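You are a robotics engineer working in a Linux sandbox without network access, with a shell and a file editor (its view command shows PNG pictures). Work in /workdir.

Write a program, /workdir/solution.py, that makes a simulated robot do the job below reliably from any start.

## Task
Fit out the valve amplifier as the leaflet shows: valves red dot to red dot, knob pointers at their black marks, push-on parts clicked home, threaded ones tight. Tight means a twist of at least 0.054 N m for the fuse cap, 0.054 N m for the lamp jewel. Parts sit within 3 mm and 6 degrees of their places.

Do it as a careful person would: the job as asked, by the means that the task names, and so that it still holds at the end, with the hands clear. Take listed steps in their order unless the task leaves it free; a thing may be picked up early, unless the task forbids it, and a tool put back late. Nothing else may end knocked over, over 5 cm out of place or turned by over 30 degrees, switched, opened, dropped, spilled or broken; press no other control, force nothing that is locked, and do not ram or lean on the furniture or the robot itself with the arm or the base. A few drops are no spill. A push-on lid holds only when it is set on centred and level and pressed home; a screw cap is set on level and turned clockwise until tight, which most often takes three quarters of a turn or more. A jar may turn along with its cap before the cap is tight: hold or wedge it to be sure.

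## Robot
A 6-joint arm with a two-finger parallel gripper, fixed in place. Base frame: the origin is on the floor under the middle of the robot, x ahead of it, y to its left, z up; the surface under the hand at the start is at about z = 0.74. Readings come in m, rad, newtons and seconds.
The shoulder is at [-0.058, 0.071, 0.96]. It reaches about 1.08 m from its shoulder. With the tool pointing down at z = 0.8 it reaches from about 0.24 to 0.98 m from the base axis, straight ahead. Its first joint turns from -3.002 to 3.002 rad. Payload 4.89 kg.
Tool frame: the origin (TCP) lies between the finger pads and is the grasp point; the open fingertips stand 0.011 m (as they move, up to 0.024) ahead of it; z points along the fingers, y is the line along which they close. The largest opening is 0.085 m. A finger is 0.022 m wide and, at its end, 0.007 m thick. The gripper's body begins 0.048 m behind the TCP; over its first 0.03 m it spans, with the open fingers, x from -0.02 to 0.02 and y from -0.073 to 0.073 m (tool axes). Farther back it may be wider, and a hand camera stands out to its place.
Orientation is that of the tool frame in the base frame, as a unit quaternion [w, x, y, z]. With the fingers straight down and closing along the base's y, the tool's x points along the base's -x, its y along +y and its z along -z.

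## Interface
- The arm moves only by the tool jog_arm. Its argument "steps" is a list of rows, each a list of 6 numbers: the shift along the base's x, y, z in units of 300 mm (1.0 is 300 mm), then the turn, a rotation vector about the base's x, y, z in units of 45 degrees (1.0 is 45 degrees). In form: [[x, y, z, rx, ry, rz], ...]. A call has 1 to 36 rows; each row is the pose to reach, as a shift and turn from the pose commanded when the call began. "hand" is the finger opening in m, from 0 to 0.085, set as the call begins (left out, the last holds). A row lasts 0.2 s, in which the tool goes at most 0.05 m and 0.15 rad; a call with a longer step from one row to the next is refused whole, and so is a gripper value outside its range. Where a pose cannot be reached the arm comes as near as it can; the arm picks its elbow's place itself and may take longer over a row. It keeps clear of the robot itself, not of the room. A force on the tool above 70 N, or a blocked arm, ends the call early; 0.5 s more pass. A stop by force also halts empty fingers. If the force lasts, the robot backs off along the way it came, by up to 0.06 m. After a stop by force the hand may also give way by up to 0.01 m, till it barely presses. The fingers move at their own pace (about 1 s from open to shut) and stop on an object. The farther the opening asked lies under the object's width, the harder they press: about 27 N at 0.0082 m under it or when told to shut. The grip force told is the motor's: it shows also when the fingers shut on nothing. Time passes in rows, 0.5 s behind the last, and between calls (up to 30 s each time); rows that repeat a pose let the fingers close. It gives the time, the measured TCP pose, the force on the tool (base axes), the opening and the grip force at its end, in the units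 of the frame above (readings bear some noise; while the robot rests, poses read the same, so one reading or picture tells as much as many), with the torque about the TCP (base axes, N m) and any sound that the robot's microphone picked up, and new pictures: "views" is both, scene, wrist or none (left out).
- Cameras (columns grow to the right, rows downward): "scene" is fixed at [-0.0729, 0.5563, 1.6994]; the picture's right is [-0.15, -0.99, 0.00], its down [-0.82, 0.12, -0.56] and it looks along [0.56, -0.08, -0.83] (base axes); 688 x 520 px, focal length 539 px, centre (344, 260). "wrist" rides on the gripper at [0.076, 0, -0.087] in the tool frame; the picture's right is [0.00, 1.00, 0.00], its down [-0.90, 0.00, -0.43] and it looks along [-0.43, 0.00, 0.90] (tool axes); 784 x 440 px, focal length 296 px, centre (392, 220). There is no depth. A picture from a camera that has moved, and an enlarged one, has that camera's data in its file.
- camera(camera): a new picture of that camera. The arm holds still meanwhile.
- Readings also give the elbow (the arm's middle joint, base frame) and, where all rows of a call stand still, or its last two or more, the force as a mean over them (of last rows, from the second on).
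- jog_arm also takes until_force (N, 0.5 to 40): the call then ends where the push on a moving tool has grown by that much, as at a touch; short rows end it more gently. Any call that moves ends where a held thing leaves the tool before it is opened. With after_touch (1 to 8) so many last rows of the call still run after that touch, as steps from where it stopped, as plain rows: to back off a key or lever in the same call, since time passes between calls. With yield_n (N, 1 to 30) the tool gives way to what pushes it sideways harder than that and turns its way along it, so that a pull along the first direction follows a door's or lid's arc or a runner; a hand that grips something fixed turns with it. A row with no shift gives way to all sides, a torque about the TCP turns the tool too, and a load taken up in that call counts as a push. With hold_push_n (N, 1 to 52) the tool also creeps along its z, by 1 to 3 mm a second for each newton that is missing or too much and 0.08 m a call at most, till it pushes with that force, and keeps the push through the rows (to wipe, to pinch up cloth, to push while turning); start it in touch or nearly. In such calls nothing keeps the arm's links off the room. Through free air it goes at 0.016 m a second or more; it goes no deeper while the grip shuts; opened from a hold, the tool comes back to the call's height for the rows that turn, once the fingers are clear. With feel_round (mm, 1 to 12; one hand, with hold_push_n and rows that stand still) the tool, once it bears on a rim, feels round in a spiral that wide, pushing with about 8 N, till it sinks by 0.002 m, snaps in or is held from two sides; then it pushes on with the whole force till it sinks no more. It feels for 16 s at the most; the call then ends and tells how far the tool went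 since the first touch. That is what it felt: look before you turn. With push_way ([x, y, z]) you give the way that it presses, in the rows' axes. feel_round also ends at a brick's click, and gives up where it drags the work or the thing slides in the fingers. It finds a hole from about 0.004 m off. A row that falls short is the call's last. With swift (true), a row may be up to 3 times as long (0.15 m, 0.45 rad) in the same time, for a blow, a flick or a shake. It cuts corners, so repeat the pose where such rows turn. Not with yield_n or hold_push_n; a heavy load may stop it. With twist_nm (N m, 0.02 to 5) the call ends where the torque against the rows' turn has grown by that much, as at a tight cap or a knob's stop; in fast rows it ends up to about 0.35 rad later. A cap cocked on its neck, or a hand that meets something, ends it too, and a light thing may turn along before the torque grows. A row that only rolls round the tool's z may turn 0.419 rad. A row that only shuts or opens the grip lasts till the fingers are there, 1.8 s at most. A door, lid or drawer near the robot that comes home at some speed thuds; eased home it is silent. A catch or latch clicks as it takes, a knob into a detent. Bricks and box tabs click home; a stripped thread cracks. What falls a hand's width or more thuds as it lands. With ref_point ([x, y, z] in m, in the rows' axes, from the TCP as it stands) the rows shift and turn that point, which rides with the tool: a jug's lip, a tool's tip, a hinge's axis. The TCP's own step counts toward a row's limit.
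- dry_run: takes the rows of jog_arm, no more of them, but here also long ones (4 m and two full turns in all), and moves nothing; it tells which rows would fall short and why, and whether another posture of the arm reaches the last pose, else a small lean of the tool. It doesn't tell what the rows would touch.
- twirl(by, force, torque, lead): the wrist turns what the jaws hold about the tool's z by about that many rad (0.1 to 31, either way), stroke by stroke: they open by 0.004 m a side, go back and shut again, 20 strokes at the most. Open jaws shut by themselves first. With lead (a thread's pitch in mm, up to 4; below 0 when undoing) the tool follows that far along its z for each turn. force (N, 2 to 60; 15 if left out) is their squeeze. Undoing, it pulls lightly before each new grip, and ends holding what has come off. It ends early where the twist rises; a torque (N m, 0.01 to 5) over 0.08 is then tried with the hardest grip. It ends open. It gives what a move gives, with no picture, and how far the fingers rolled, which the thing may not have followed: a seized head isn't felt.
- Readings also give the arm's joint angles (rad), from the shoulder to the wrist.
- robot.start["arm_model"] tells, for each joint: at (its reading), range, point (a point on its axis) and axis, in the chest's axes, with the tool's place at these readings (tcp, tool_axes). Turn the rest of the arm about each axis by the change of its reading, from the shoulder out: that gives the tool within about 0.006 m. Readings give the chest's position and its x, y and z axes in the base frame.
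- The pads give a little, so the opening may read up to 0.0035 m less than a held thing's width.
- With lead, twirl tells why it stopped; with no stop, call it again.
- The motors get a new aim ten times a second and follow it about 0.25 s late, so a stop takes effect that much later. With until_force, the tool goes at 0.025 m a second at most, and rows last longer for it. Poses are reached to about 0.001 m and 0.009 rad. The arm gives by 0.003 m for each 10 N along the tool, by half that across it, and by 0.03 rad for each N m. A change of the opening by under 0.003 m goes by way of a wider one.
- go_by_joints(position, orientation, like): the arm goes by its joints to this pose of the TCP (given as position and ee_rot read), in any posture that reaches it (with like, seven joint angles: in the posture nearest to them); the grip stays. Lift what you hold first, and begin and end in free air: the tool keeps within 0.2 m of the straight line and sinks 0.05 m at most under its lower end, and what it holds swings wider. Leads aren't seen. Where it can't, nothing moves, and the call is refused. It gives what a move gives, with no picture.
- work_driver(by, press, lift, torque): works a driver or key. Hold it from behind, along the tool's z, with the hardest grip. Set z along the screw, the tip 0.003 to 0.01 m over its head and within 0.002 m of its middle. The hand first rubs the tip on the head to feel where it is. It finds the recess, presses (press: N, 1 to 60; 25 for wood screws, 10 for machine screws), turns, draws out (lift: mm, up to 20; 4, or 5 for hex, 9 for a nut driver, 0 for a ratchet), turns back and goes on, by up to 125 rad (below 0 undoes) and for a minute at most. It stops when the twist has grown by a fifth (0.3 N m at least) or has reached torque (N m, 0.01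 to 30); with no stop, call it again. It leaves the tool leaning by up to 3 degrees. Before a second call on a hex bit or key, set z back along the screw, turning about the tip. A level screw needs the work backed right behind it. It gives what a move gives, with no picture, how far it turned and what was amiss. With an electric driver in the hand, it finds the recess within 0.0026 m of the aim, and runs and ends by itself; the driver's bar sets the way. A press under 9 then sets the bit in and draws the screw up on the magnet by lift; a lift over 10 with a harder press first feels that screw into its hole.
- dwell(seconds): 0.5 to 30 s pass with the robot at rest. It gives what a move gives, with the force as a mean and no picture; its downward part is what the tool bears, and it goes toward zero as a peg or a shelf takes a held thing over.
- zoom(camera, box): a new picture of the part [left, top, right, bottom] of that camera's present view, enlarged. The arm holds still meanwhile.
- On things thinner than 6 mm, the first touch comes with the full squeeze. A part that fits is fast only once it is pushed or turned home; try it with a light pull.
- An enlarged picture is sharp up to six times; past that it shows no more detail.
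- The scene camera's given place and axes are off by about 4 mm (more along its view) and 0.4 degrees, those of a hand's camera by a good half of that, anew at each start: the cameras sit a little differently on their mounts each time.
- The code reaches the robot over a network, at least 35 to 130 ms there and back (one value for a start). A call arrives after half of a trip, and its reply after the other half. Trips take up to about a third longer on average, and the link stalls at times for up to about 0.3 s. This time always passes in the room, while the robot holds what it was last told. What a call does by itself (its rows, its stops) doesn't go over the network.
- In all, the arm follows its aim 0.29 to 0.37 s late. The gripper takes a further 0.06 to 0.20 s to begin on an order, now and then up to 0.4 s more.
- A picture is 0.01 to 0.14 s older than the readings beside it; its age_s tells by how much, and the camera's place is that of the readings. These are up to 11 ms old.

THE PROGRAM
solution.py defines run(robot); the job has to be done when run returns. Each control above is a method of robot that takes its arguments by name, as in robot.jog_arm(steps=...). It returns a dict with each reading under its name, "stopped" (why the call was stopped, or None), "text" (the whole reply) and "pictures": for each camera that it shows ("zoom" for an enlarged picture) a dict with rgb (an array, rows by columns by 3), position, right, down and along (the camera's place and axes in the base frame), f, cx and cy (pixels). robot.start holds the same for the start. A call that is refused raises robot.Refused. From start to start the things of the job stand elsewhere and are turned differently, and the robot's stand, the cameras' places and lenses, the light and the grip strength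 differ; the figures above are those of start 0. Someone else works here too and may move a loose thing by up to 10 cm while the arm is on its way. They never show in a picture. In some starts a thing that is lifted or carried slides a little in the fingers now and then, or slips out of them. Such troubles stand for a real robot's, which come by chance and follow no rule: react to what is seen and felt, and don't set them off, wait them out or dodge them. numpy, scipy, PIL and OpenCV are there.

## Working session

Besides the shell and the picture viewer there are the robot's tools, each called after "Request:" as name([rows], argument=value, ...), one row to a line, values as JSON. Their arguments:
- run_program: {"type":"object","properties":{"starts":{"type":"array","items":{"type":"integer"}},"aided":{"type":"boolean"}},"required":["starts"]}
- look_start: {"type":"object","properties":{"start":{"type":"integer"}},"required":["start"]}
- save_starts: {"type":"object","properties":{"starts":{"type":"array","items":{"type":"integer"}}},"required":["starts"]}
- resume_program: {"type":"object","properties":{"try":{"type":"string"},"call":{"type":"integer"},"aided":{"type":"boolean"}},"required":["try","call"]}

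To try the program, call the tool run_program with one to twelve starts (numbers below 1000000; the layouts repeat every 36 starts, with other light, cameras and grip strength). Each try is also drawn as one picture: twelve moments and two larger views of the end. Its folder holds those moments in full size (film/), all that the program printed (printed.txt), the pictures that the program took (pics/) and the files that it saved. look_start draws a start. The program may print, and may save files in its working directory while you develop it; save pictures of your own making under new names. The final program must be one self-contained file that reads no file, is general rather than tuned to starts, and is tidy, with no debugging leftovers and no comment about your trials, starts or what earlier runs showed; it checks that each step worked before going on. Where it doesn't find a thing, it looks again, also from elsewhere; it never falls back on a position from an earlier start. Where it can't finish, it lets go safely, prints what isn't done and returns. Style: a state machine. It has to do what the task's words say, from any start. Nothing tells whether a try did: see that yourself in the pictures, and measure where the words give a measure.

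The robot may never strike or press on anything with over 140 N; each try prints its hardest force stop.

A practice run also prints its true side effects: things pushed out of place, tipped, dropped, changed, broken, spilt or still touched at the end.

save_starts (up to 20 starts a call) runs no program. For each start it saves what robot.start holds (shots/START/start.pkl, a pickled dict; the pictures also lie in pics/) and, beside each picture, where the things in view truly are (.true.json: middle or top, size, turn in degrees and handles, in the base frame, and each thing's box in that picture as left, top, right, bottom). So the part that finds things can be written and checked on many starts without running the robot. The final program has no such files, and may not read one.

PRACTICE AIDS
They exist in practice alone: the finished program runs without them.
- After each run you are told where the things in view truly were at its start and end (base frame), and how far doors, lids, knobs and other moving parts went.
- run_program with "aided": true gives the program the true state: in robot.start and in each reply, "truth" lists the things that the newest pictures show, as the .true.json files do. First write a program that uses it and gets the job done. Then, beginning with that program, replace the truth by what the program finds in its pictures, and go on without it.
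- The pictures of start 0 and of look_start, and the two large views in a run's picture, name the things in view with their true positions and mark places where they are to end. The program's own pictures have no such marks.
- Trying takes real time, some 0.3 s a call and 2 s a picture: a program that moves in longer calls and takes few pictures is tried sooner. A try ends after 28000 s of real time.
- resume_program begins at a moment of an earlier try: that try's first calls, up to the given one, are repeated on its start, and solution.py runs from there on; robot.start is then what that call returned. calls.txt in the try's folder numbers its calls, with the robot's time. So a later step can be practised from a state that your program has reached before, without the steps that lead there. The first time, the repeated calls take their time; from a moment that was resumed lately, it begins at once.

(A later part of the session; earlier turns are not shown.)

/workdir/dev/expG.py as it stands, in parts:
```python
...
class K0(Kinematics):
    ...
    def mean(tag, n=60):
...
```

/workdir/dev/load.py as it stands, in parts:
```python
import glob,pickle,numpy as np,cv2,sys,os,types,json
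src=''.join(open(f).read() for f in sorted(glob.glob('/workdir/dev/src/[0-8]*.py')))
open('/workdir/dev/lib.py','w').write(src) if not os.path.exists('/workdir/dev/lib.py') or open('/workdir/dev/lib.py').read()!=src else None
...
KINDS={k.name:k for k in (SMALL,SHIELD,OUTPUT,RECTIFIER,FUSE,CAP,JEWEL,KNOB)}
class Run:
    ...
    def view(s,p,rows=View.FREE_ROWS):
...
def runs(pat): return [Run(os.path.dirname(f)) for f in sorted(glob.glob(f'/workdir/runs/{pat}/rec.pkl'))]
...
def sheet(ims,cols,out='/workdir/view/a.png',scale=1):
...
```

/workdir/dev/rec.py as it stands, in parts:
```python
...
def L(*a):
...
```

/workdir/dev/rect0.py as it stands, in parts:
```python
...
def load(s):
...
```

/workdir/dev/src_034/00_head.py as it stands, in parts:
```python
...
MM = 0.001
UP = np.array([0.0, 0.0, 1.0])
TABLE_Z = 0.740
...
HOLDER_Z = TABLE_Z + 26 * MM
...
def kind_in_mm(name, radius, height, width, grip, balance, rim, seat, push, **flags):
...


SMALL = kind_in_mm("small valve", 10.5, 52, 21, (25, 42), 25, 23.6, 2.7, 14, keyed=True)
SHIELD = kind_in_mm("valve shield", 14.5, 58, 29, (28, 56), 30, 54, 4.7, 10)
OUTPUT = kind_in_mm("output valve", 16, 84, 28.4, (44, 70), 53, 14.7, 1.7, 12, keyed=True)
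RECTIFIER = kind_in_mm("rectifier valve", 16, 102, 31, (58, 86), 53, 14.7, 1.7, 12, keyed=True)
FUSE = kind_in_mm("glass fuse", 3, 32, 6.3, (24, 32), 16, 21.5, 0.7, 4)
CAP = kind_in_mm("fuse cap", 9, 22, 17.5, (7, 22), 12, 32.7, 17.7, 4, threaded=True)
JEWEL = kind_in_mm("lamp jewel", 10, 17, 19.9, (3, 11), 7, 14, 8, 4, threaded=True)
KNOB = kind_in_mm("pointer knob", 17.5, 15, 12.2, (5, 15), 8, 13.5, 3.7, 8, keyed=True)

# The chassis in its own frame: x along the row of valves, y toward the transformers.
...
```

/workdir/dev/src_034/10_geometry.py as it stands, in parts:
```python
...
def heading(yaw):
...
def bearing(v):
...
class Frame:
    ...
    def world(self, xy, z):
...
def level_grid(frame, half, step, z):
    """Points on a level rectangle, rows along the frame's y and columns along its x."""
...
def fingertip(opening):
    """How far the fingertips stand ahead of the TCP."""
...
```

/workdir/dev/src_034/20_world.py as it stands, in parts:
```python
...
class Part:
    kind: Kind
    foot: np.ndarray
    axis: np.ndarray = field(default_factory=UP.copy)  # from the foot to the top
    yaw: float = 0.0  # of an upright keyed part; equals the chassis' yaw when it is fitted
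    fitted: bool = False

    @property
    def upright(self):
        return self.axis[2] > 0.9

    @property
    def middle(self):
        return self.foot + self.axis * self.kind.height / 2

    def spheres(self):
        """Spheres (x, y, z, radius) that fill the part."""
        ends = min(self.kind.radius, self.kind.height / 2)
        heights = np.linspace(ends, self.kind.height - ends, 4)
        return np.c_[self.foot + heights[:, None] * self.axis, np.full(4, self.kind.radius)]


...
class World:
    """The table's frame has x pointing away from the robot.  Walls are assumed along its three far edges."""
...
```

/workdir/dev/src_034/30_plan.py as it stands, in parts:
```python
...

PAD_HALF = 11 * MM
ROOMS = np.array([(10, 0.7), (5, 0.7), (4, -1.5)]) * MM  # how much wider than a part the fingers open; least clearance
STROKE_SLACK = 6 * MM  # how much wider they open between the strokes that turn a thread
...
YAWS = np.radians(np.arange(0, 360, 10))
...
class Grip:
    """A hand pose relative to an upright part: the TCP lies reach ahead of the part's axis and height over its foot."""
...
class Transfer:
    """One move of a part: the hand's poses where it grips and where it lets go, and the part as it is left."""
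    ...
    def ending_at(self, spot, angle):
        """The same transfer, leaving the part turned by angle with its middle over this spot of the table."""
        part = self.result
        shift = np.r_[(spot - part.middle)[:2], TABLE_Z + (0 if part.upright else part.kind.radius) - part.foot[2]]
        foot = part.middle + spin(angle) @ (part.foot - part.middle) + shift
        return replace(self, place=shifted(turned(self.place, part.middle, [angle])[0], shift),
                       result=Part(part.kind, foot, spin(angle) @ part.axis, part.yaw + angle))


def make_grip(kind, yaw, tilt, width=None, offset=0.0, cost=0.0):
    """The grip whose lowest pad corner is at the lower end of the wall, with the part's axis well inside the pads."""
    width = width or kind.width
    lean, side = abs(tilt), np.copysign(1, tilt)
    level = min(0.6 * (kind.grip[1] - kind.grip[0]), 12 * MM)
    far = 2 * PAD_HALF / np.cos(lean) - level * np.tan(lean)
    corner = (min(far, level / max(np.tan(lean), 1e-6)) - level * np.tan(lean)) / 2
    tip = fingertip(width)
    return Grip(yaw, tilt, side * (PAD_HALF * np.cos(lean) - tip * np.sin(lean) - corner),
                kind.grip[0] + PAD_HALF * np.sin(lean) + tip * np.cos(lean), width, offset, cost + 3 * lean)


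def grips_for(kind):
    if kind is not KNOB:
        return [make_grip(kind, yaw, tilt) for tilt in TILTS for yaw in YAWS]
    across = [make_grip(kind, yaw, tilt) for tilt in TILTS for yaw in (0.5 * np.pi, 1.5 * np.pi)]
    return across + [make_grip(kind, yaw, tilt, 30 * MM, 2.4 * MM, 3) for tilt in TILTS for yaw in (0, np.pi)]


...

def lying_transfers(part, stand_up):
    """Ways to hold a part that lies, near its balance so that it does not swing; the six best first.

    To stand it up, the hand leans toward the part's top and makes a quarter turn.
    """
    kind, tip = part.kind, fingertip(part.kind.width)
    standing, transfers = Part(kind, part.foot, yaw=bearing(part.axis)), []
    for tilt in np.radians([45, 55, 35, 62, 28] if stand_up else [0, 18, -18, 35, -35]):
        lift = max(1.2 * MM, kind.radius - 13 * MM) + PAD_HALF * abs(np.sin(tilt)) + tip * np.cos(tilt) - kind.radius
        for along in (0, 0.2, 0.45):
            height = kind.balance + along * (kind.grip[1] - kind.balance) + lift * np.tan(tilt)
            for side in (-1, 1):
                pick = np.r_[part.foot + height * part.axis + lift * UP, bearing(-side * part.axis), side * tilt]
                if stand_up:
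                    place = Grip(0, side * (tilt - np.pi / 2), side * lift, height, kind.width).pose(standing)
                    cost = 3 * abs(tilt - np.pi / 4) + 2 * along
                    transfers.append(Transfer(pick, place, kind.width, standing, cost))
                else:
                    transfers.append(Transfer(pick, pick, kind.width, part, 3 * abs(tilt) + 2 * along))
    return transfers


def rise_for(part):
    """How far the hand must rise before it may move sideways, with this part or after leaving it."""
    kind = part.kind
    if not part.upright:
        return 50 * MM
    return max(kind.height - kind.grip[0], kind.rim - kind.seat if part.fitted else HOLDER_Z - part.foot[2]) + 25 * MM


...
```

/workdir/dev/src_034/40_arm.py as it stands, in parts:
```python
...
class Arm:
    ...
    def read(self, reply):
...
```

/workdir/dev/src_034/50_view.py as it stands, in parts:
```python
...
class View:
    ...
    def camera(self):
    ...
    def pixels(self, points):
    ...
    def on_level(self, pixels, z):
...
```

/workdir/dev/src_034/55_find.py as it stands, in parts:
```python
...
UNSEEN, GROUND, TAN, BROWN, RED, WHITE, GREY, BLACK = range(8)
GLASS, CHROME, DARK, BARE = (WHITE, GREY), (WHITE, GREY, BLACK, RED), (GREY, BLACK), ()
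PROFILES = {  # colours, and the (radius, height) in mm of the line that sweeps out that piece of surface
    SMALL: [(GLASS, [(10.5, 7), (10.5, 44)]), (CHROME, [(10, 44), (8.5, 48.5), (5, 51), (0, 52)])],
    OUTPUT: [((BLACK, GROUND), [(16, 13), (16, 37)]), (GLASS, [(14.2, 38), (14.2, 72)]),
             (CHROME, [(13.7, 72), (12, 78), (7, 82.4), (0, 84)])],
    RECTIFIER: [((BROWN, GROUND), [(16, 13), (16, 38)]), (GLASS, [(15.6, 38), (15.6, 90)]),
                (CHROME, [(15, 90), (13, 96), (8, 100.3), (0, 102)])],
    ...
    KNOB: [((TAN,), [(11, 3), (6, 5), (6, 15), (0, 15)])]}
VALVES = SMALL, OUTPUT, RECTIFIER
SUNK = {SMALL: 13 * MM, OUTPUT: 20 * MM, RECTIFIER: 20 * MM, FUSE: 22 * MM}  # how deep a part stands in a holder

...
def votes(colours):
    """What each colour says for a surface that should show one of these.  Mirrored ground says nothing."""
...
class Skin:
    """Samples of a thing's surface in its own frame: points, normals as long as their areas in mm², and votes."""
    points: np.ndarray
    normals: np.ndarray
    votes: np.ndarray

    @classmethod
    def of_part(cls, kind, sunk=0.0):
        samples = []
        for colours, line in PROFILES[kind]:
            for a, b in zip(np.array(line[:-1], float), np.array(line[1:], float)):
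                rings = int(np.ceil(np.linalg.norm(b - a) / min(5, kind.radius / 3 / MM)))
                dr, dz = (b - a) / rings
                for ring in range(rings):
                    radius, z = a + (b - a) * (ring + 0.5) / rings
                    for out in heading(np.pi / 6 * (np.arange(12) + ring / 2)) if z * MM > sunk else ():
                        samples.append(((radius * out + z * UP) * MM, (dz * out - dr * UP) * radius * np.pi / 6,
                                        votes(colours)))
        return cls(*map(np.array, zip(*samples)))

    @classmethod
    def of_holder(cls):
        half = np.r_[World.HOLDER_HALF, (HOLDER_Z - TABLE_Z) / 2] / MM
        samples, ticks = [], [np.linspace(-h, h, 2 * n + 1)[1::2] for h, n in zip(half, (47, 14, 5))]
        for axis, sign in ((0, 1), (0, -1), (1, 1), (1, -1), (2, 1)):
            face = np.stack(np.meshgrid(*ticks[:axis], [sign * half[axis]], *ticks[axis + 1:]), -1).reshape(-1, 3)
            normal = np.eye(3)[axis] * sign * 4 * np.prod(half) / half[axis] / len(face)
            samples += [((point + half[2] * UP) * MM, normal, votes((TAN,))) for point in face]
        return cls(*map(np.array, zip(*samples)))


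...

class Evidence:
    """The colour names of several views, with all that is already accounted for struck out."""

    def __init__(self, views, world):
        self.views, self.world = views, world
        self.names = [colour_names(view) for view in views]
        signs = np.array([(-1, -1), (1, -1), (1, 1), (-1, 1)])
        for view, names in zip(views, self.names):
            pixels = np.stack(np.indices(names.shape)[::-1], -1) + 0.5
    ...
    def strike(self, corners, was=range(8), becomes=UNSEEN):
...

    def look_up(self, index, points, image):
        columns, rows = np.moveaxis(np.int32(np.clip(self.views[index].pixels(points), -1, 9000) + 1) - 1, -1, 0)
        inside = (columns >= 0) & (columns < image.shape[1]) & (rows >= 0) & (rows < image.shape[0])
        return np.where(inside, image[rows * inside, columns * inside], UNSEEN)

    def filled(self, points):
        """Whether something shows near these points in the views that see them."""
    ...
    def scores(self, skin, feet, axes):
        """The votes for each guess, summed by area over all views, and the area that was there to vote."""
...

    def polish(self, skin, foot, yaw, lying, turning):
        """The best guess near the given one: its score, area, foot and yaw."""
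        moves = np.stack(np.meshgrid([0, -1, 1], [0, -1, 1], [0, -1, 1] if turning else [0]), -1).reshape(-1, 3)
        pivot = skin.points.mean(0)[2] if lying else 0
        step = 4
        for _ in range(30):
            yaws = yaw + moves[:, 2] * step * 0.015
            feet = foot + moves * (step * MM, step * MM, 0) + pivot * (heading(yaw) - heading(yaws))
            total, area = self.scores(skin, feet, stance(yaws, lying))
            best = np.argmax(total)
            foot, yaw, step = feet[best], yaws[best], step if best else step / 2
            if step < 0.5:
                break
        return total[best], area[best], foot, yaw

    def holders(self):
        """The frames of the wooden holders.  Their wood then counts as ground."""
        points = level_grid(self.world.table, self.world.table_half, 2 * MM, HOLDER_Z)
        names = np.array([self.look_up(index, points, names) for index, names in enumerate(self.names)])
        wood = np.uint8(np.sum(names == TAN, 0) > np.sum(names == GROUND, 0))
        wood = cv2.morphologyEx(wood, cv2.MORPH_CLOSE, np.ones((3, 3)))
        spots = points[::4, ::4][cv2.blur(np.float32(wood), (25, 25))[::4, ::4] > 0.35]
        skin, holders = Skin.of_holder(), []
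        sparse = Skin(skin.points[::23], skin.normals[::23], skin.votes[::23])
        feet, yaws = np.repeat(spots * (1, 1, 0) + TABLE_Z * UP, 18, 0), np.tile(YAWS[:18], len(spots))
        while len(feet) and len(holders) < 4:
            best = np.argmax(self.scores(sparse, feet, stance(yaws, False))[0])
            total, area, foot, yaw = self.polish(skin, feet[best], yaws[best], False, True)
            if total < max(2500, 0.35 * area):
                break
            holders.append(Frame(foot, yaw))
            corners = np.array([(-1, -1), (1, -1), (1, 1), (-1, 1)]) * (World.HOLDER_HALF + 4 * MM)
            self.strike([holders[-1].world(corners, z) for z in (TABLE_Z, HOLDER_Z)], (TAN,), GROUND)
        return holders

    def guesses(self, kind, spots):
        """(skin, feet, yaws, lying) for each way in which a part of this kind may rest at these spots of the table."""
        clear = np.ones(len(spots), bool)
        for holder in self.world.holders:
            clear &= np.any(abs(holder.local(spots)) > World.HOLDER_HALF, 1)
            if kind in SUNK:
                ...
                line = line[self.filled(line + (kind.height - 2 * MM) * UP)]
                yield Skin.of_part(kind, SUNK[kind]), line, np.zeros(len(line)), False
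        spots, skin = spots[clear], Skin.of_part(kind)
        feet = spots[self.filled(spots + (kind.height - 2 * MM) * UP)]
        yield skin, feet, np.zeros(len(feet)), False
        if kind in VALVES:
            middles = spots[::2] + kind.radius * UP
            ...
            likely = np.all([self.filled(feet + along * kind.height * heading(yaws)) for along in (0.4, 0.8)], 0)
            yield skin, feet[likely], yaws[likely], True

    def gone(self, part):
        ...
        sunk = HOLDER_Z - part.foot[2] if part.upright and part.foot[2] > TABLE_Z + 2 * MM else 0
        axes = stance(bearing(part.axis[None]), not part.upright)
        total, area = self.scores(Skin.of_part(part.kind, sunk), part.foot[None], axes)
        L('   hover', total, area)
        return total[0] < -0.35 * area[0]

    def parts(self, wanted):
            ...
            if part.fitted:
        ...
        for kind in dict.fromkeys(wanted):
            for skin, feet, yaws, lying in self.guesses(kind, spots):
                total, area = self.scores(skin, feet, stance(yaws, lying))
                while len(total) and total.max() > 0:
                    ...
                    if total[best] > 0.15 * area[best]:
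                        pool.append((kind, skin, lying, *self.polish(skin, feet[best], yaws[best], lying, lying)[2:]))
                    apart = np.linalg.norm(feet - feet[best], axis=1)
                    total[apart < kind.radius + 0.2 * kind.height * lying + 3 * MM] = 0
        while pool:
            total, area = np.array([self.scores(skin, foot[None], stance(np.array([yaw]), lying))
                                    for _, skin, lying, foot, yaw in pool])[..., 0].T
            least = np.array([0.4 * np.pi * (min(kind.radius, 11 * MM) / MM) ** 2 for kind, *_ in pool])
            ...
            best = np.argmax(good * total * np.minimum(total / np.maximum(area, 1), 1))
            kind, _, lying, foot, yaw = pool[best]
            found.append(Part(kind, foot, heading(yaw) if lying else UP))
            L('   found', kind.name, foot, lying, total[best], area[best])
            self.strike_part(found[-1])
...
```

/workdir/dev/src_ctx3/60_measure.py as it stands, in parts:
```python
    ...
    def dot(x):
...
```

```bash
cd /workdir; for r in runs/035_start{776,236,295,10}; do echo $r; grep -E "RECT|^plan|gripped" $r/log.txt | head -9; done
```

```text
runs/035_start776
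plan False False slack 0.01 [-0.0069, -0.5625, 0.7683, 2.3204, 0.3142] [0.3517, -0.6771, 0.7683, 4.0657, 0.3142]
RECT before ([-0.008, -0.561, 0.756], -137.0, 90) believed None None [0.0395, -0.5895, 0.8557, -0.5224, -0.2089] 0.0407 [-0.5, 0.4, 0.2]
gripped [0.2736, 0.3461, 0.0754] 0.0311 [-0.18, -0.02, 0.39]
RECT lifted ([-0.008, -0.561, 0.806], -137.0, 90) believed [-0.008, -0.5611, 0.8058] [-0.681, 0.732, -0.0] [-0.0068, -0.5626, 0.8182, -3.9603, 0.3157] 0.0311 [-0.16, 0.29, -0.23]
RECT carried ([0.35, -0.678, 0.807], -37.0, 90) believed [0.3501, -0.6777, 0.8065] [-0.605, -0.796, 0.004] [0.3514, -0.6762, 0.8189, -2.2183, 0.3197] 0.0311 [-0.5, 0.1, -0.4]
RECT lowered ([0.351, -0.68, 0.756], -37.0, 90) believed [0.3505, -0.6796, 0.7562] [-0.605, -0.796, 0.004] [0.3518, -0.6781, 0.7686, -2.2183, 0.3197] 0.0311 [0.2, -0.5, 0.2]
RECT opened ([0.352, -0.681, 0.756], -37.0, 90) believed [0.3505, -0.6796, 0.7562] [-0.605, -0.796, 0.004] [0.3518, -0.6781, 0.7686, -2.2183, 0.3197] 0.0409 [0.05, 0.09, 0.11]
RECT left ([0.352, -0.681, 0.756], -37.0, 90) believed None None [0.3517, -0.6779, 0.8186, -2.2183, 0.3197] 0.0409 [0.3, 0.6, 0.1]
gripped [0.4075, 0.2266, 0.108] 0.0122 [-0.11, -0.01, 0.33]
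runs/035_start236
plan False False slack 0.01 [-0.0066, -0.5629, 0.7683, 2.3119, 0.3142] [0.3409, -0.6665, 0.7683, 4.4063, 0.3142]
RECT before ([-0.008, -0.561, 0.756], -137.0, 90) believed None None [0.0125, -0.6161, 0.855, -1.2208, -0.2112] 0.0409 [-0.3, 0.2, -0.4]
gripped [0.5344, 0.6216, 0.2754] 0.0312 [-0.15, -0.31, 0.28]
RECT lifted ([-0.008, -0.561, 0.806], -138.0, 90) believed [-0.0078, -0.5608, 0.8056] [-0.675, 0.738, 0.0] [-0.0065, -0.5622, 0.8182, -3.9729, 0.3137] 0.0312 [0.05, 0.23, -0.27]
RECT carried ([0.341, -0.668, 0.807], -18.0, 90) believed [0.3408, -0.6675, 0.8069] [-0.304, -0.953, 0.0] [0.3413, -0.6657, 0.8195, -1.8817, 0.3138] 0.0312 [-0.3, 0.8, -0.1]
RECT lowered ([0.341, -0.669, 0.756], -17.0, 90) believed [0.3408, -0.6697, 0.7559] [-0.297, -0.955, 0.001] [0.3413, -0.6679, 0.7685, -1.8744, 0.3149] 0.0312 [0.5, 0.1, 1.3]
RECT opened ([0.337, -0.668, 0.756], -17.0, 90) believed [0.3408, -0.6697, 0.7559] [-0.297, -0.955, 0.001] [0.3413, -0.6679, 0.7685, -1.8744, 0.3149] 0.0408 [-0.2, 0.01, 0.02]
RECT left ([0.337, -0.668, 0.756], -17.0, 90) believed None None [0.3425, -0.667, 0.8193, -1.8742, 0.3133] 0.0412 [0.7, 0.0, -1.1]
gripped [-0.2684, 0.3468, 0.508] 0.0118 [0.17, -0.02, -0.05]
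runs/035_start295
plan False True slack 0.01 [0.5441, -0.2833, 0.7671, 2.9616, -0.7854] [0.5553, 0.046, 0.8041, 6.1032, 0.7854]
RECT before ([0.557, -0.286, 0.756], -100.0, 90) believed None None [0.509, -0.3133, 0.8557, -2.6207, -0.2119] 0.0408 [0.0, 0.8, 0.3]
gripped [0.0843, 0.3517, -0.0797] 0.0319 [-0.24, -0.15, 0.17]
RECT lifted ([0.557, -0.285, 0.805], -100.0, 90) believed [0.5571, -0.2851, 0.8055] [-0.984, 0.179, -0.0] [0.5442, -0.2829, 0.8165, -3.3204, -0.7824] 0.0319 [-0.07, 0.15, -0.58]
RECT carried ([0.566, 0.044, 0.861], 81.0, 1) believed [0.5657, 0.0441, 0.8606] [0.003, 0.001, 1.0] [0.5549, 0.0462, 0.8737, -0.1812, 0.7855] 0.0319 [-0.4, 0.8, -1.1]
RECT lowered ([0.567, 0.043, 0.791], 81.0, 0) believed [0.5666, 0.0433, 0.7908] [0.001, 0.002, 1.0] [0.5558, 0.0454, 0.8039, -0.1837, 0.7875] 0.0319 [0.1, 1.1, 0.7]
RECT opened ([0.567, 0.043, 0.791], 81.0, 0) believed [0.5666, 0.0433, 0.7907] [0.003, 0.002, 1.0] [0.5558, 0.0454, 0.8038, -0.1838, 0.7856] 0.0411 [0.18, -0.09, 0.06]
RECT left ([0.567, 0.043, 0.791], 81.0, 0) believed None None [0.5558, 0.0458, 0.8729, -0.1838, 0.7856] 0.0411 [0.8, 0.0, 0.3]
gripped [-0.35, -0.4, -0.192] 0.0123 [-0.01, 0.12, 0.06]
runs/035_start10
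plan False True slack 0.01 [0.2017, -0.4435, 0.7682, -2.0453, -0.6109] [0.4875, -0.1565, 0.8015, -0.9981, 0.9599]
RECT before ([0.206, -0.434, 0.756], -27.0, 90) believed None None [0.2607, -0.4352, 0.8552, -0.0018, -0.2083] 0.041 [-0.1, -0.9, 0.5]
gripped [0.3029, 0.5949, -0.2939] 0.0317 [-0.08, -0.22, 0.14]
RECT lifted ([0.206, -0.434, 0.806], -27.0, 90) believed [0.2067, -0.434, 0.8058] [-0.457, -0.89, 0.0] [0.2022, -0.4428, 0.8177, -2.0447, -0.6127] 0.0317 [0.05, 0.56, -0.24]
RECT carried ([0.494, -0.166, 0.861], 32.0, 0) believed [0.4938, -0.1657, 0.8608] [-0.001, 0.002, 1.0] [0.4874, -0.1556, 0.8706, -1.0006, 0.9606] 0.0317 [0.7, -0.3, -0.5]
RECT lowered ([0.494, -0.168, 0.791], 32.0, 0) believed [0.4936, -0.1674, 0.7902] [-0.001, -0.0, 1.0] [0.4872, -0.1574, 0.8001, -1.0005, 0.9585] 0.0317 [0.4, -0.8, 0.5]
RECT opened ([0.485, -0.151, 0.788], 29.0, 21) believed [0.4936, -0.1674, 0.7902] [-0.001, -0.0, 1.0] [0.4872, -0.1574, 0.8001, -1.0005, 0.9585] 0.0416 [-0.1, -0.11, 0.2]
RECT left ([0.47, -0.118, 0.756], 29.0, 91) believed None None [0.4876, -0.1569, 0.8688, -1.0005, 0.9585] 0.0416 [0.0, 0.7, 0.2]
gripped [0.4496, 0.2675, 0.508] 0.012 [-0.13, -0.17, -0.1]
```

```bash
cd /workdir/dev; cat > t_fall.py <<'E'
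from load import *
R=runs('035*'); ims=[]; 
for r in R:
    ps=[p for p in r.pics if p['tag']=='close']
    for k in range(0,len(ps)-4,5):
        row=[]
        for p in ps[k:k+5]:
            v=r.view(p); 
            mid=v.on_level(np.array(v.rgb.shape[1::-1])/2,0.748)
            t=min([t for t in p['truth'] if t['name'] in KINDS and t['tilt']>15],key=lambda t:np.linalg.norm(np.array(t['centre'])-mid))
            c=v.pixels(np.array(t['centre'])); s=int(v.camera()[2]*(0.036 if t['name']=='valve shield' else 0.022)/np.linalg.norm(v.position-t['centre']))
            im=cv2.resize(cv2.getRectSubPix(v.rgb,(2*s,2*s),tuple(map(float,c))),(150,150),interpolation=cv2.INTER_AREA)*1.3
            row.append(im)
        ims.append((t['name'],t['tilt'],r.path[-3:],np.hstack(row)))
ims.sort(key=lambda x:x[:2]); print([(a[-5:],b,c) for a,b,c,_ in ims])
sheet([i[3] for i in ims[:16]],2,'/workdir/view/a.png'); sheet([i[3] for i in ims[16:]],2,'/workdir/view/b.png')
E
python3 t_fall.py
```

```text
[('e cap', 88, 't10'), ('e cap', 88, 'rt2'), ('e cap', 88, '236'), ('e cap', 88, 'rt4'), ('e cap', 180, 't26'), ('e cap', 180, '295'), ('e cap', 180, '776'), (' fuse', 90, 't10'), (' fuse', 90, 'rt2'), (' fuse', 90, '236'), (' fuse', 90, 't24'), (' fuse', 90, 't26'), (' fuse', 90, '295'), (' fuse', 90, 'rt4'), (' fuse', 90, '776'), ('jewel', 138, 't10'), ('jewel', 138, '236'), (' knob', 114, 't10'), (' knob', 114, 'rt2'), (' knob', 114, 't26'), (' knob', 114, 't26'), (' knob', 114, 't26'), (' knob', 180, 't10'), (' knob', 180, 't10'), (' knob', 180, 'rt4'), ('hield', 90, 'rt2'), ('hield', 90, 't26'), ('hield', 90, 'rt4'), ('hield', 90, '776'), ('hield', 90, '776')]
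```

View /workdir/view/a.png

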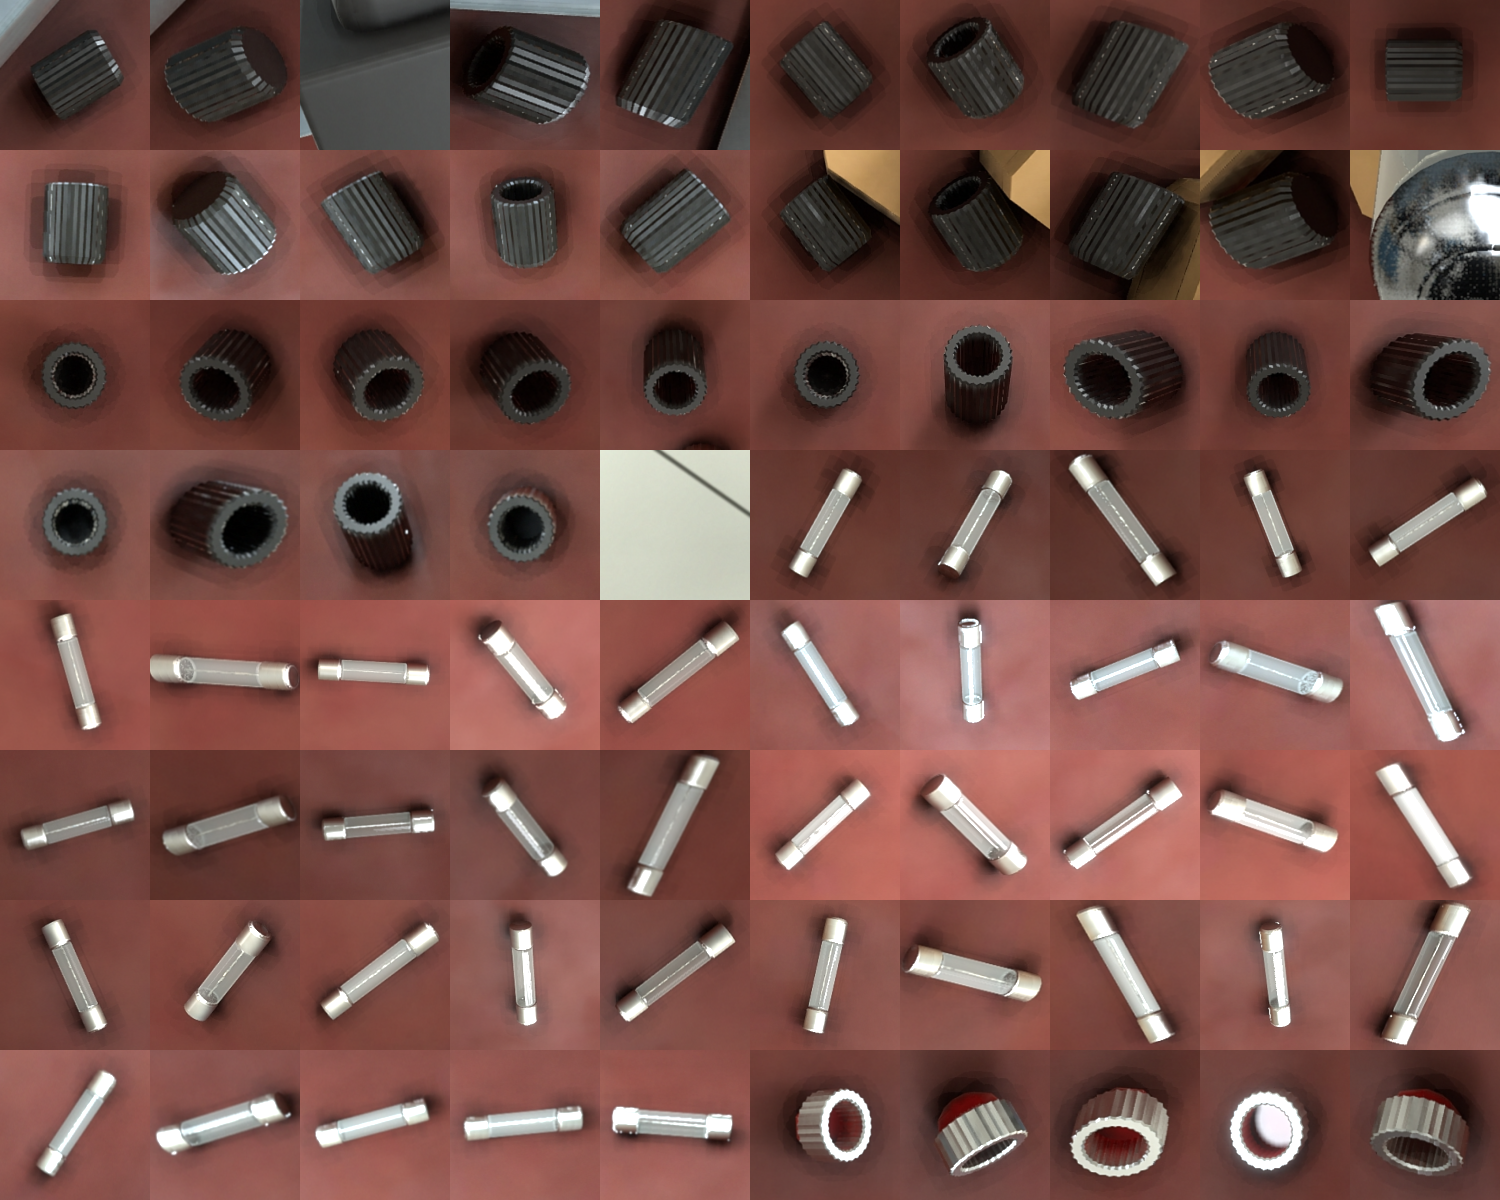

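View /workdir/view/b.png

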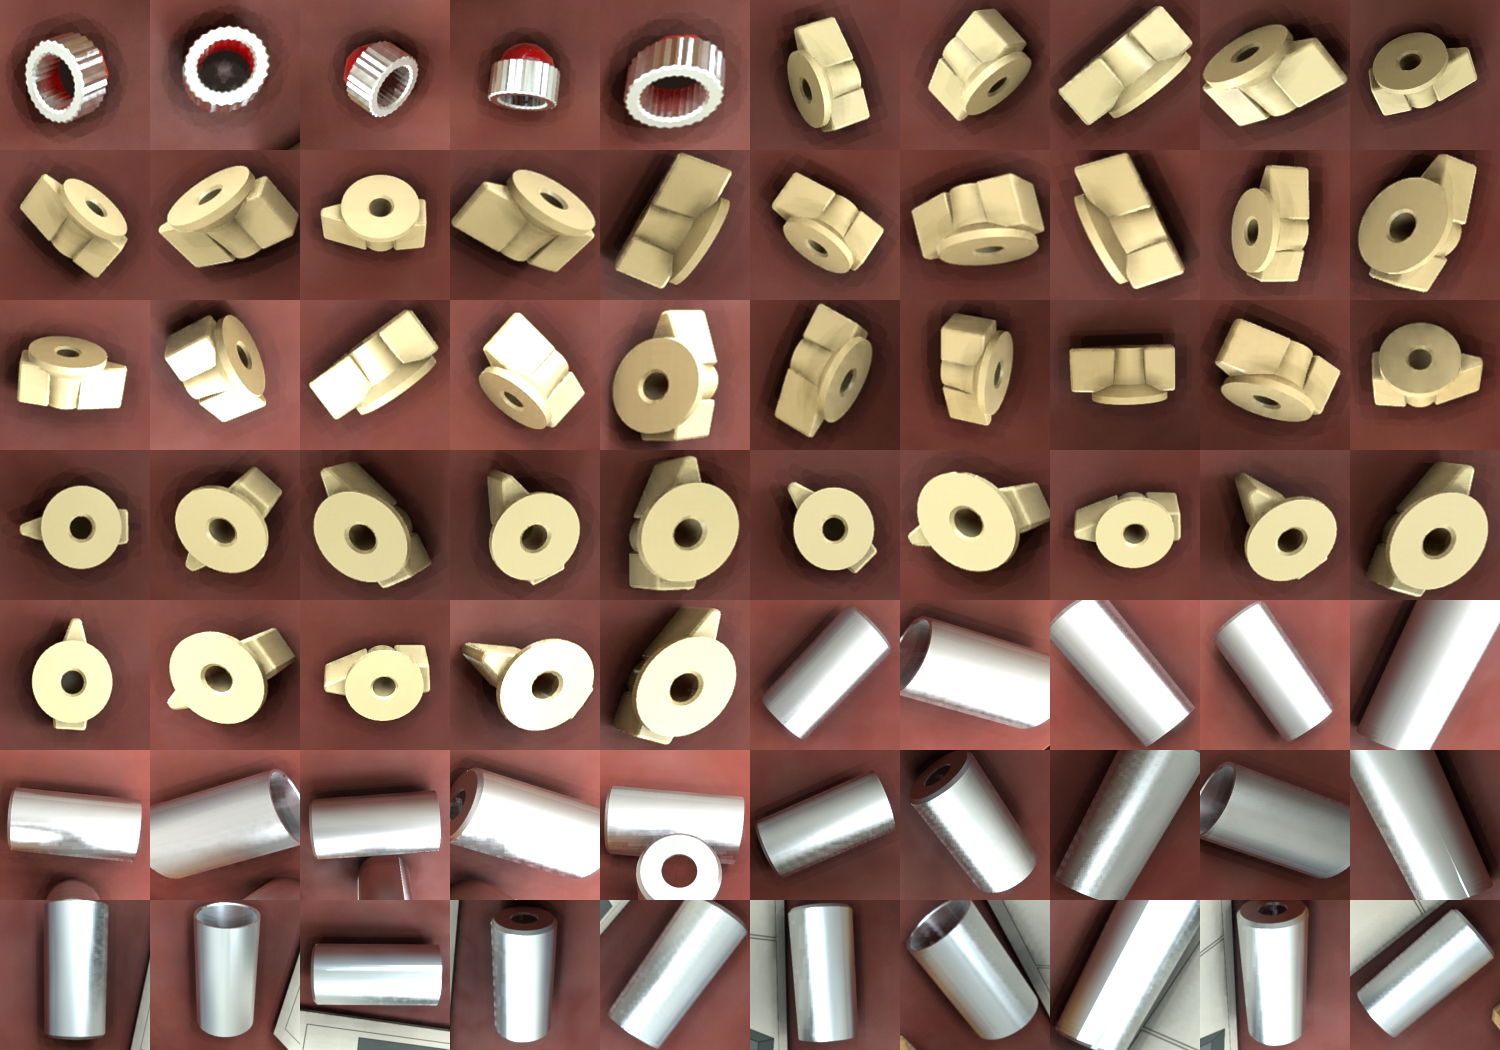

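```bash
cd /workdir/dev; cat sub.py
cat > /tmp/ed1.py <<'E'
import sys; sys.path.insert(0,'/workdir/dev')
def sub(f,a,b):
    p='/workdir/dev/src/'+f; s=open(p).read(); assert s.count(a)==1,(f,s.count(a),a); open(p,'w').write(s.replace(a,b))
# head
sub('00_head.py','''KNOB = kind_in_mm("pointer knob", 17.5, 15, 12.2, (5, 15), 8, 13.5, 3.7, 8, keyed=True)
''','''KNOB = kind_in_mm("pointer knob", 17.5, 15, 12.2, (5, 15), 9, 13.5, 3.7, 8, keyed=True)
VALVES = SMALL, OUTPUT, RECTIFIER
KNOB_LENGTH = 30 * MM
HULLS = {JEWEL: np.array([(10, 0), (10, 11), (0, 17)]) * MM,  # radii and heights, where a cylinder will not do
         KNOB: np.array([(11, 0), (11, 3), (6, 15)]) * MM}
''')
sub('00_head.py','(24, 32), 16, 21.5','(24, 32), 18, 21.5')
sub('00_head.py','(7, 22), 12, 32.7','(7, 22), 15, 32.7')
# world
sub('20_world.py','''    @property
    def upright(self):
        return self.axis[2] > 0.9

''','''    @property
    def tip(self):
        """The angle by which the part is tipped over."""
        return np.arctan2(np.hypot(*self.axis[:2]), self.axis[2])

    @property
    def upright(self):
        return self.tip < 0.15

''')
sub('20_world.py','''    def spheres(self):
''','''    def on_table(self):
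        """The same part, moved straight down until it touches the table."""
        kind = self.kind
        hull = HULLS.get(kind, [(kind.radius, 0), (kind.radius, kind.height)])
        level = TABLE_Z + np.dot(hull, (np.sin(self.tip), -np.cos(self.tip))).max()
        return replace(self, foot=np.r_[self.foot[:2], level])

    def spheres(self):
''')
# plan
sub('30_plan.py','''        shift = np.r_[(spot - part.middle)[:2], TABLE_Z + (0 if part.upright else part.kind.radius) - part.foot[2]]
''','''        shift = np.r_[(spot - part.middle)[:2], (part.on_table().foot - part.foot)[2]]
''')
s=open('/workdir/dev/src/30_plan.py').read()
a=s[s.index('def make_grip'):s.index('def grips_for')]
sub('30_plan.py',a,'''def pad_offset(tilt, width, level=0.0):
    """How far the TCP is ahead of the pads' middle at this level over their lowest corner, and how far over that."""
    lean, tip = abs(tilt), fingertip(width)
    far = 2 * PAD_HALF / np.cos(lean) - level * np.tan(lean)
    corner = (min(far, level / max(np.tan(lean), 1e-6)) - level * np.tan(lean)) / 2
    return (np.copysign(1, tilt) * (PAD_HALF * np.cos(lean) - tip * np.sin(lean) - corner),
            PAD_HALF * np.sin(lean) + tip * np.cos(lean) - level)


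def make_grip(kind, yaw, tilt, width=None, offset=0.0, cost=0.0):
    """The grip whose lowest pad corner is at the lower end of the wall, with the part's axis well inside the pads."""
    width, level = width or kind.width, min(0.6 * (kind.grip[1] - kind.grip[0]), 12 * MM)
    reach, over = pad_offset(tilt, width, level)
    return Grip(yaw, tilt, reach, kind.grip[0] + level + over, width, offset, cost + 3 * abs(tilt))


''')
sub('30_plan.py','make_grip(kind, yaw, tilt, 30 * MM, 2.4 * MM, 3)','make_grip(kind, yaw, tilt, KNOB_LENGTH, 2.4 * MM, 3)')
a=s[s.index('def lying_transfers'):s.index('def rise_for')]
sub('30_plan.py',a,'''def lying_transfers(part, stand_up):
    """Ways to hold a part that is tipped over, near its balance so that it does not swing; the six best first.

    To stand it up, the hand leans toward the part's top and turns by up to 100 degrees.  A part that is then nearly
    upright drops onto its foot; one that stood on its head needs a second turn.
    """
    kind, yaw, transfers = part.kind, bearing(part.axis), []
    width = KNOB_LENGTH if kind is KNOB else kind.width
    angle = min(part.tip, np.radians(100)) * stand_up
    turn = Rotation.from_rotvec(angle * heading(yaw - np.pi / 2))
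    result = Part(kind, part.foot, turn.apply(part.axis), yaw).on_table()
    for skew in np.radians([0, 10, -10, 17, -17] if stand_up else [0, 18, -18, 35, -35]):
        tilt = angle / 2 + skew
        for along in (0, 0.2, 0.45):
            held = part.foot + (kind.balance + along * (kind.grip[1] - kind.balance)) * part.axis
            reach, over = pad_offset(tilt, width, min(held[2] - PAD_LOWEST, 13 * MM, 0.35 * kind.height))
            pick = held - reach * heading(yaw) + over * UP
            place = result.foot + turn.apply(pick - part.foot)
            place[2] = max(place[2], PAD_LOWEST + pad_offset(tilt - angle, width)[1])
            for side, facing in ((-1, yaw), (1, yaw + np.pi)):
                transfers.append(Transfer(np.r_[pick, facing, side * tilt], np.r_[place, facing, side * (tilt - angle)],
                                          width, result, 3 * abs(skew) + 2 * along))
    return transfers


''')
sub('30_plan.py','PAD_HALF = 11 * MM\n','PAD_HALF, PAD_LOWEST = 11 * MM, TABLE_Z + 1 * MM\n')
# find
f='55_find.py'
sub(f,'VALVES = SMALL, OUTPUT, RECTIFIER\n','''FALLEN_PROFILES = {  # the same for parts whose sides and feet show only when they have fallen over
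    SHIELD: [(GLASS, [(0, 0), (14.5, 0), (14.5, 57)]), ((BLACK, GROUND), [(13, 58), (0, 58)])],
    FUSE: [(GLASS, [(3, 0), (3, 32)])],
    CAP: [((BLACK,), [(0, 0), (5, 0)]), ((GREY, GROUND), [(6, 0), (9, 0)]), ((GREY,), [(9, 0), (8.6, 21)]),
          ((GROUND,), [(7.5, 22), (0, 22)])],
    JEWEL: [((*CHROME, GROUND), [(0, 0), (6.5, 0)]), (GLASS, [(7, 0), (10, 0), (10, 11)]),
            ((RED, BLACK, GROUND), [(7.5, 12), (4, 16), (0, 17)])],
    KNOB: [((TAN,), [(3.5, 0), (11, 0), (11, 3), (6, 3)])]}
FALLEN_TIPS = {SHIELD: (90,), FUSE: (90,), CAP: (90, 179), JEWEL: (90, 138), KNOB: (114, 179)}  # in degrees
''')
sub(f,'''    def of_part(cls, kind, sunk=0.0):
        samples = []
        for colours, line in PROFILES[kind]:
''','''    def of_part(cls, kind, sunk=0.0, fallen=False):
        samples = cls.tan_box((4, 15, 6), 3, (3, 10, 4)) if fallen and kind is KNOB else []
        for colours, line in (FALLEN_PROFILES if fallen and kind not in VALVES else PROFILES)[kind]:
''')
s=open('/workdir/dev/src/'+f).read()
a=s[s.index('    @classmethod\n    def of_holder'):s.index('class Evidence')]
sub(f,a,'''    @classmethod
    def of_holder(cls):
        half = np.r_[World.HOLDER_HALF, (HOLDER_Z - TABLE_Z) / 2] / MM
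        return cls(*map(np.array, zip(*cls.tan_box(half, 0, (47, 14, 5)))))

    @staticmethod
    def tan_box(half, bottom, counts):
        samples, ticks = [], [np.linspace(-h, h, 2 * n + 1)[1::2] for h, n in zip(half, counts)]
        for axis, sign in ((0, 1), (0, -1), (1, 1), (1, -1), (2, 1)):
            face = np.stack(np.meshgrid(*ticks[:axis], [sign * half[axis]], *ticks[axis + 1:]), -1).reshape(-1, 3)
            normal = np.eye(3)[axis] * sign * 4 * np.prod(half) / half[axis] / len(face)
            samples += [((point + (bottom + half[2]) * UP) * MM, normal, votes((TAN,))) for point in face]
        return samples


def stance(yaws, tip):
    """Rotation matrices of things that are tipped over by this angle toward these headings."""
    ahead = heading(yaws)
    left, axis = np.cross(UP, ahead), np.sin(tip) * ahead + np.cos(tip) * UP
    return np.stack([np.cross(left, axis), left, axis], -1)


''')
sub(f,'''    def look_up(self''','''    def strike_holder(self, holder):
        """Its wood then counts as ground."""
        corners = np.array([(-1, -1), (1, -1), (1, 1), (-1, 1)]) * (World.HOLDER_HALF + 4 * MM)
        self.strike([holder.world(corners, z) for z in (TABLE_Z, HOLDER_Z)], (TAN,), GROUND)

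    def look_up(self''')
sub(f,'def polish(self, skin, foot, yaw, lying, turning):','def polish(self, skin, foot, yaw, tip, turning):')
sub(f,'pivot = skin.points.mean(0)[2] if lying else 0','pivot = skin.points.mean(0)[2] * np.sin(tip)')
sub(f,'''            total, area = self.scores(skin, feet, stance(yaws, lying))
            best = np.argmax(total)
            foot''','''            total, area = self.scores(skin, feet, stance(yaws, tip))
            best = np.argmax(total)
            foot''')
sub(f,'''"""The frames of the wooden holders.  Their wood then counts as ground."""''','''"""The frames of the wooden holders."""''')
sub(f,'stance(yaws, False))[0])','stance(yaws, 0))[0])')
sub(f,'yaws[best], False, True)','yaws[best], 0, True)')
sub(f,'''            corners = np.array([(-1, -1), (1, -1), (1, 1), (-1, 1)]) * (World.HOLDER_HALF + 4 * MM)
            self.strike([holders[-1].world(corners, z) for z in (TABLE_Z, HOLDER_Z)], (TAN,), GROUND)
''','''            self.strike_holder(holders[-1])
''')
sub(f,'(skin, feet, yaws, lying) for each way in which a part of this kind may rest at','(skin, feet, yaws, tip) for each way in which a part of this kind may be laid out at')
sub(f,'np.zeros(len(line)), False','np.zeros(len(line)), 0')
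sub(f,'np.zeros(len(feet)), False','np.zeros(len(feet)), 0')
sub(f,'yaws[likely], True','yaws[likely], np.pi / 2')
sub(f,'''        axes = stance(bearing(part.axis[None]), not part.upright)
        total, area = self.scores(Skin.of_part(part.kind, sunk), part.foot[None], axes)
''','''        axes = stance(bearing(part.axis[None]), part.tip)
        total, area = self.scores(Skin.of_part(part.kind, sunk, not part.upright), part.foot[None], axes)
''')
sub(f,'''            for skin, feet, yaws, lying in self.guesses(kind, spots):
                total, area = self.scores(skin, feet, stance(yaws, lying))''','''            for skin, feet, yaws, tip in self.guesses(kind, spots):
                total, area = self.scores(skin, feet, stance(yaws, tip))''')
sub(f,'pool.append((kind, skin, lying, *self.polish(skin, feet[best], yaws[best], lying, lying)[2:]))','pool.append((kind, skin, tip, *self.polish(skin, feet[best], yaws[best], tip, tip > 0)[2:]))')
sub(f,'0.2 * kind.height * lying + 3','0.2 * kind.height * np.sin(tip) + 3')
sub(f,'''stance(np.array([yaw]), lying))
                                    for _, skin, lying, foot''','''stance(np.array([yaw]), tip))
                                    for _, skin, tip, foot''')
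sub(f,'''            kind, _, lying, foot, yaw = pool[best]
            found.append(Part(kind, foot, heading(yaw) if lying else UP))
            L('   found', kind.name, foot, lying,''','''            kind, _, tip, foot, yaw = pool[best]
            found.append(Part(kind, foot, stance(yaw, tip)[:, 2]))
            L('   found', kind.name, foot, tip,''')
open('/workdir/dev/src/'+f,'a').write('''
    def fallen(self, kind, frame, half):
        """The fallen part of this kind that best explains what shows on this piece of the table, or None."""
        spots = level_grid(frame, half, 3 * MM, TABLE_Z).reshape(-1, 3)
        spots = spots[self.filled(spots + min(kind.radius, kind.height / 2) * UP)]
        skin, found, least = Skin.of_part(kind, fallen=True), None, 0.4 * kind.width * kind.height / MM ** 2
        for tip in np.radians(FALLEN_TIPS[kind]) if len(spots) else ():
            for yaw in YAWS[::3]:
                model = Part(kind, np.zeros(3), stance(yaw, tip)[:, 2]).on_table()
                feet = model.foot + (spots - model.middle) * (1, 1, 0)
                best = np.argmax(self.scores(skin, feet, stance(np.full(len(feet), yaw), tip))[0])
                total, area, foot, yaw = self.polish(skin, feet[best], yaw, tip, True)
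                L('   fallen', kind.name, tip, yaw, foot, total, area)
                if total > max(least, 0.4 * area):
                    found, least = Part(kind, foot, stance(yaw, tip)[:, 2]), total
        return found
''')
E
python3 /tmp/ed1.py; sed -n 1,40p t_find3.py; python3 - <<'E'
import pickle
d=pickle.load(open('/workdir/runs/035_start10/rec.pkl','rb'))
for t in d['pics'][-1]['truth']+d['pics'][-4]['truth']:
    if t.get('tilt',0)>15: print(t)
E
```

```text
def sub(f,*pairs):
    f='/workdir/dev/'+f; s=open(f).read()
    for a,b in zip(pairs[::2],pairs[1::2]):
        assert a in s,(f,a); s=s.replace(a,b)
    open(f,'w').write(s)
def cut(f,a,b,new):
    f='/workdir/dev/'+f; s=open(f).read(); i=s.index(a); j=s.index(b,i) if b else len(s)
    open(f,'w').write(s[:i]+new+s[j:])
from t_find2 import *
ims=[]
for pat,at in (('016_start151',None),('017_start184',None)):
    r=runs(pat)[0]; w=world_of(r); V=first_survey(r); LINES.clear()
    ev=Evidence(V,w); w.holders=ev.holders(); P=ev.parts([k for k,_ in STEPS])
    print([(np.round(p.foot,3),np.round(p.axis,2)) for p in P if p.kind in (OUTPUT,FUSE)],[np.round(q.foot,3) for q in truth(int(pat[-3:])%36) if q.kind is OUTPUT])
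    if '151' in pat: c=[p.middle for p in P if p.kind is OUTPUT and not p.upright][0]
    else: c=np.array(eval([l for l in open(r.path+'/log.txt') if 'found glass fuse' in l][0].split('fuse')[1].split(']')[0]+']'))+0.03*UP
    ev=Evidence(V,w); pal=np.array([(0,0,120),(110,30,30),(220,170,80),(120,70,20),(255,0,0),(255,255,255),(128,128,128),(0,0,0)],np.uint8)
    k=0
    for v,n in zip(V,ev.names):
        if v.shows(c) and k<4:
            k+=1; x,y=np.int32(v.pixels(c)); h=90 if '151' in pat else 40
            for im in (v.rgb*1.4,pal[n]):
                im=cv2.copyMakeBorder(np.uint8(np.clip(im,0,255)),h,h,h,h,cv2.BORDER_CONSTANT); ims.append(cv2.resize(im[y:y+2*h,x:x+2*h],(190,190),interpolation=cv2.INTER_NEAREST))
    ims+=[ims[0]*0]*(8-2*k)
sheet(ims,8)
{'name': 'glass fuse', 'centre': [0.722, -0.514, 0.743], 'size': [0.006, 0.006, 0.032], 'yaw': 100.0, 'tilt': 90, 'foot_top_z': [0.74, 0.747]}
{'name': 'rectifier valve', 'centre': [0.47, -0.118, 0.756], 'size': [0.032, 0.032, 0.102], 'yaw': 29.0, 'tilt': 91, 'foot_top_z': [0.737, 0.775]}
{'name': 'pointer knob', 'centre': [0.243, -0.641, 0.748], 'size': [0.022, 0.03, 0.015], 'yaw': -101.0, 'tilt': 114, 'foot_top_z': [0.735, 0.761]}
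{'name': 'pointer knob', 'centre': [0.184, -0.515, 0.747], 'size': [0.022, 0.03, 0.015], 'yaw': -115.0, 'tilt': 180, 'foot_top_z': [0.74, 0.755]}
{'name': 'pointer knob', 'centre': [0.373, -0.734, 0.747], 'size': [0.022, 0.03, 0.015], 'yaw': -8.0, 'tilt': 180, 'foot_top_z': [0.74, 0.755]}
{'name': 'fuse cap', 'centre': [0.558, -0.502, 0.749], 'size': [0.018, 0.018, 0.022], 'yaw': -68.0, 'tilt': 88, 'foot_top_z': [0.737, 0.76]}
{'name': 'lamp jewel', 'centre': [0.354, -0.261, 0.748], 'size': [0.02, 0.02, 0.017], 'yaw': 139.0, 'tilt': 138, 'foot_top_z': [0.733, 0.763]}
{'name': 'glass fuse', 'centre': [0.722, -0.514, 0.743], 'size': [0.006, 0.006, 0.032], 'yaw': 100.0, 'tilt': 90, 'foot_top_z': [0.74, 0.747]}
{'name': 'rectifier valve', 'centre': [0.47, -0.118, 0.756], 'size': [0.032, 0.032, 0.102], 'yaw': 29.0, 'tilt': 91, 'foot_top_z': [0.737, 0.775]}
{'name': 'pointer knob', 'centre': [0.243, -0.641, 0.748], 'size': [0.022, 0.03, 0.015], 'yaw': -101.0, 'tilt': 114, 'foot_top_z': [0.735, 0.761]}
{'name': 'pointer knob', 'centre': [0.184, -0.515, 0.747], 'size': [0.022, 0.03, 0.015], 'yaw': -115.0, 'tilt': 180, 'foot_top_z': [0.74, 0.755]}
{'name': 'pointer knob', 'centre': [0.373, -0.734, 0.747], 'size': [0.022, 0.03, 0.015], 'yaw': -8.0, 'tilt': 180, 'foot_top_z': [0.74, 0.755]}
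{'name': 'fuse cap', 'centre': [0.558, -0.502, 0.749], 'size': [0.018, 0.018, 0.022], 'yaw': -68.0, 'tilt': 88, 'foot_top_z': [0.737, 0.76]}
{'name': 'lamp jewel', 'centre': [0.354, -0.261, 0.748], 'size': [0.02, 0.02, 0.017], 'yaw': 139.0, 'tilt': 138, 'foot_top_z': [0.733, 0.763]}
```

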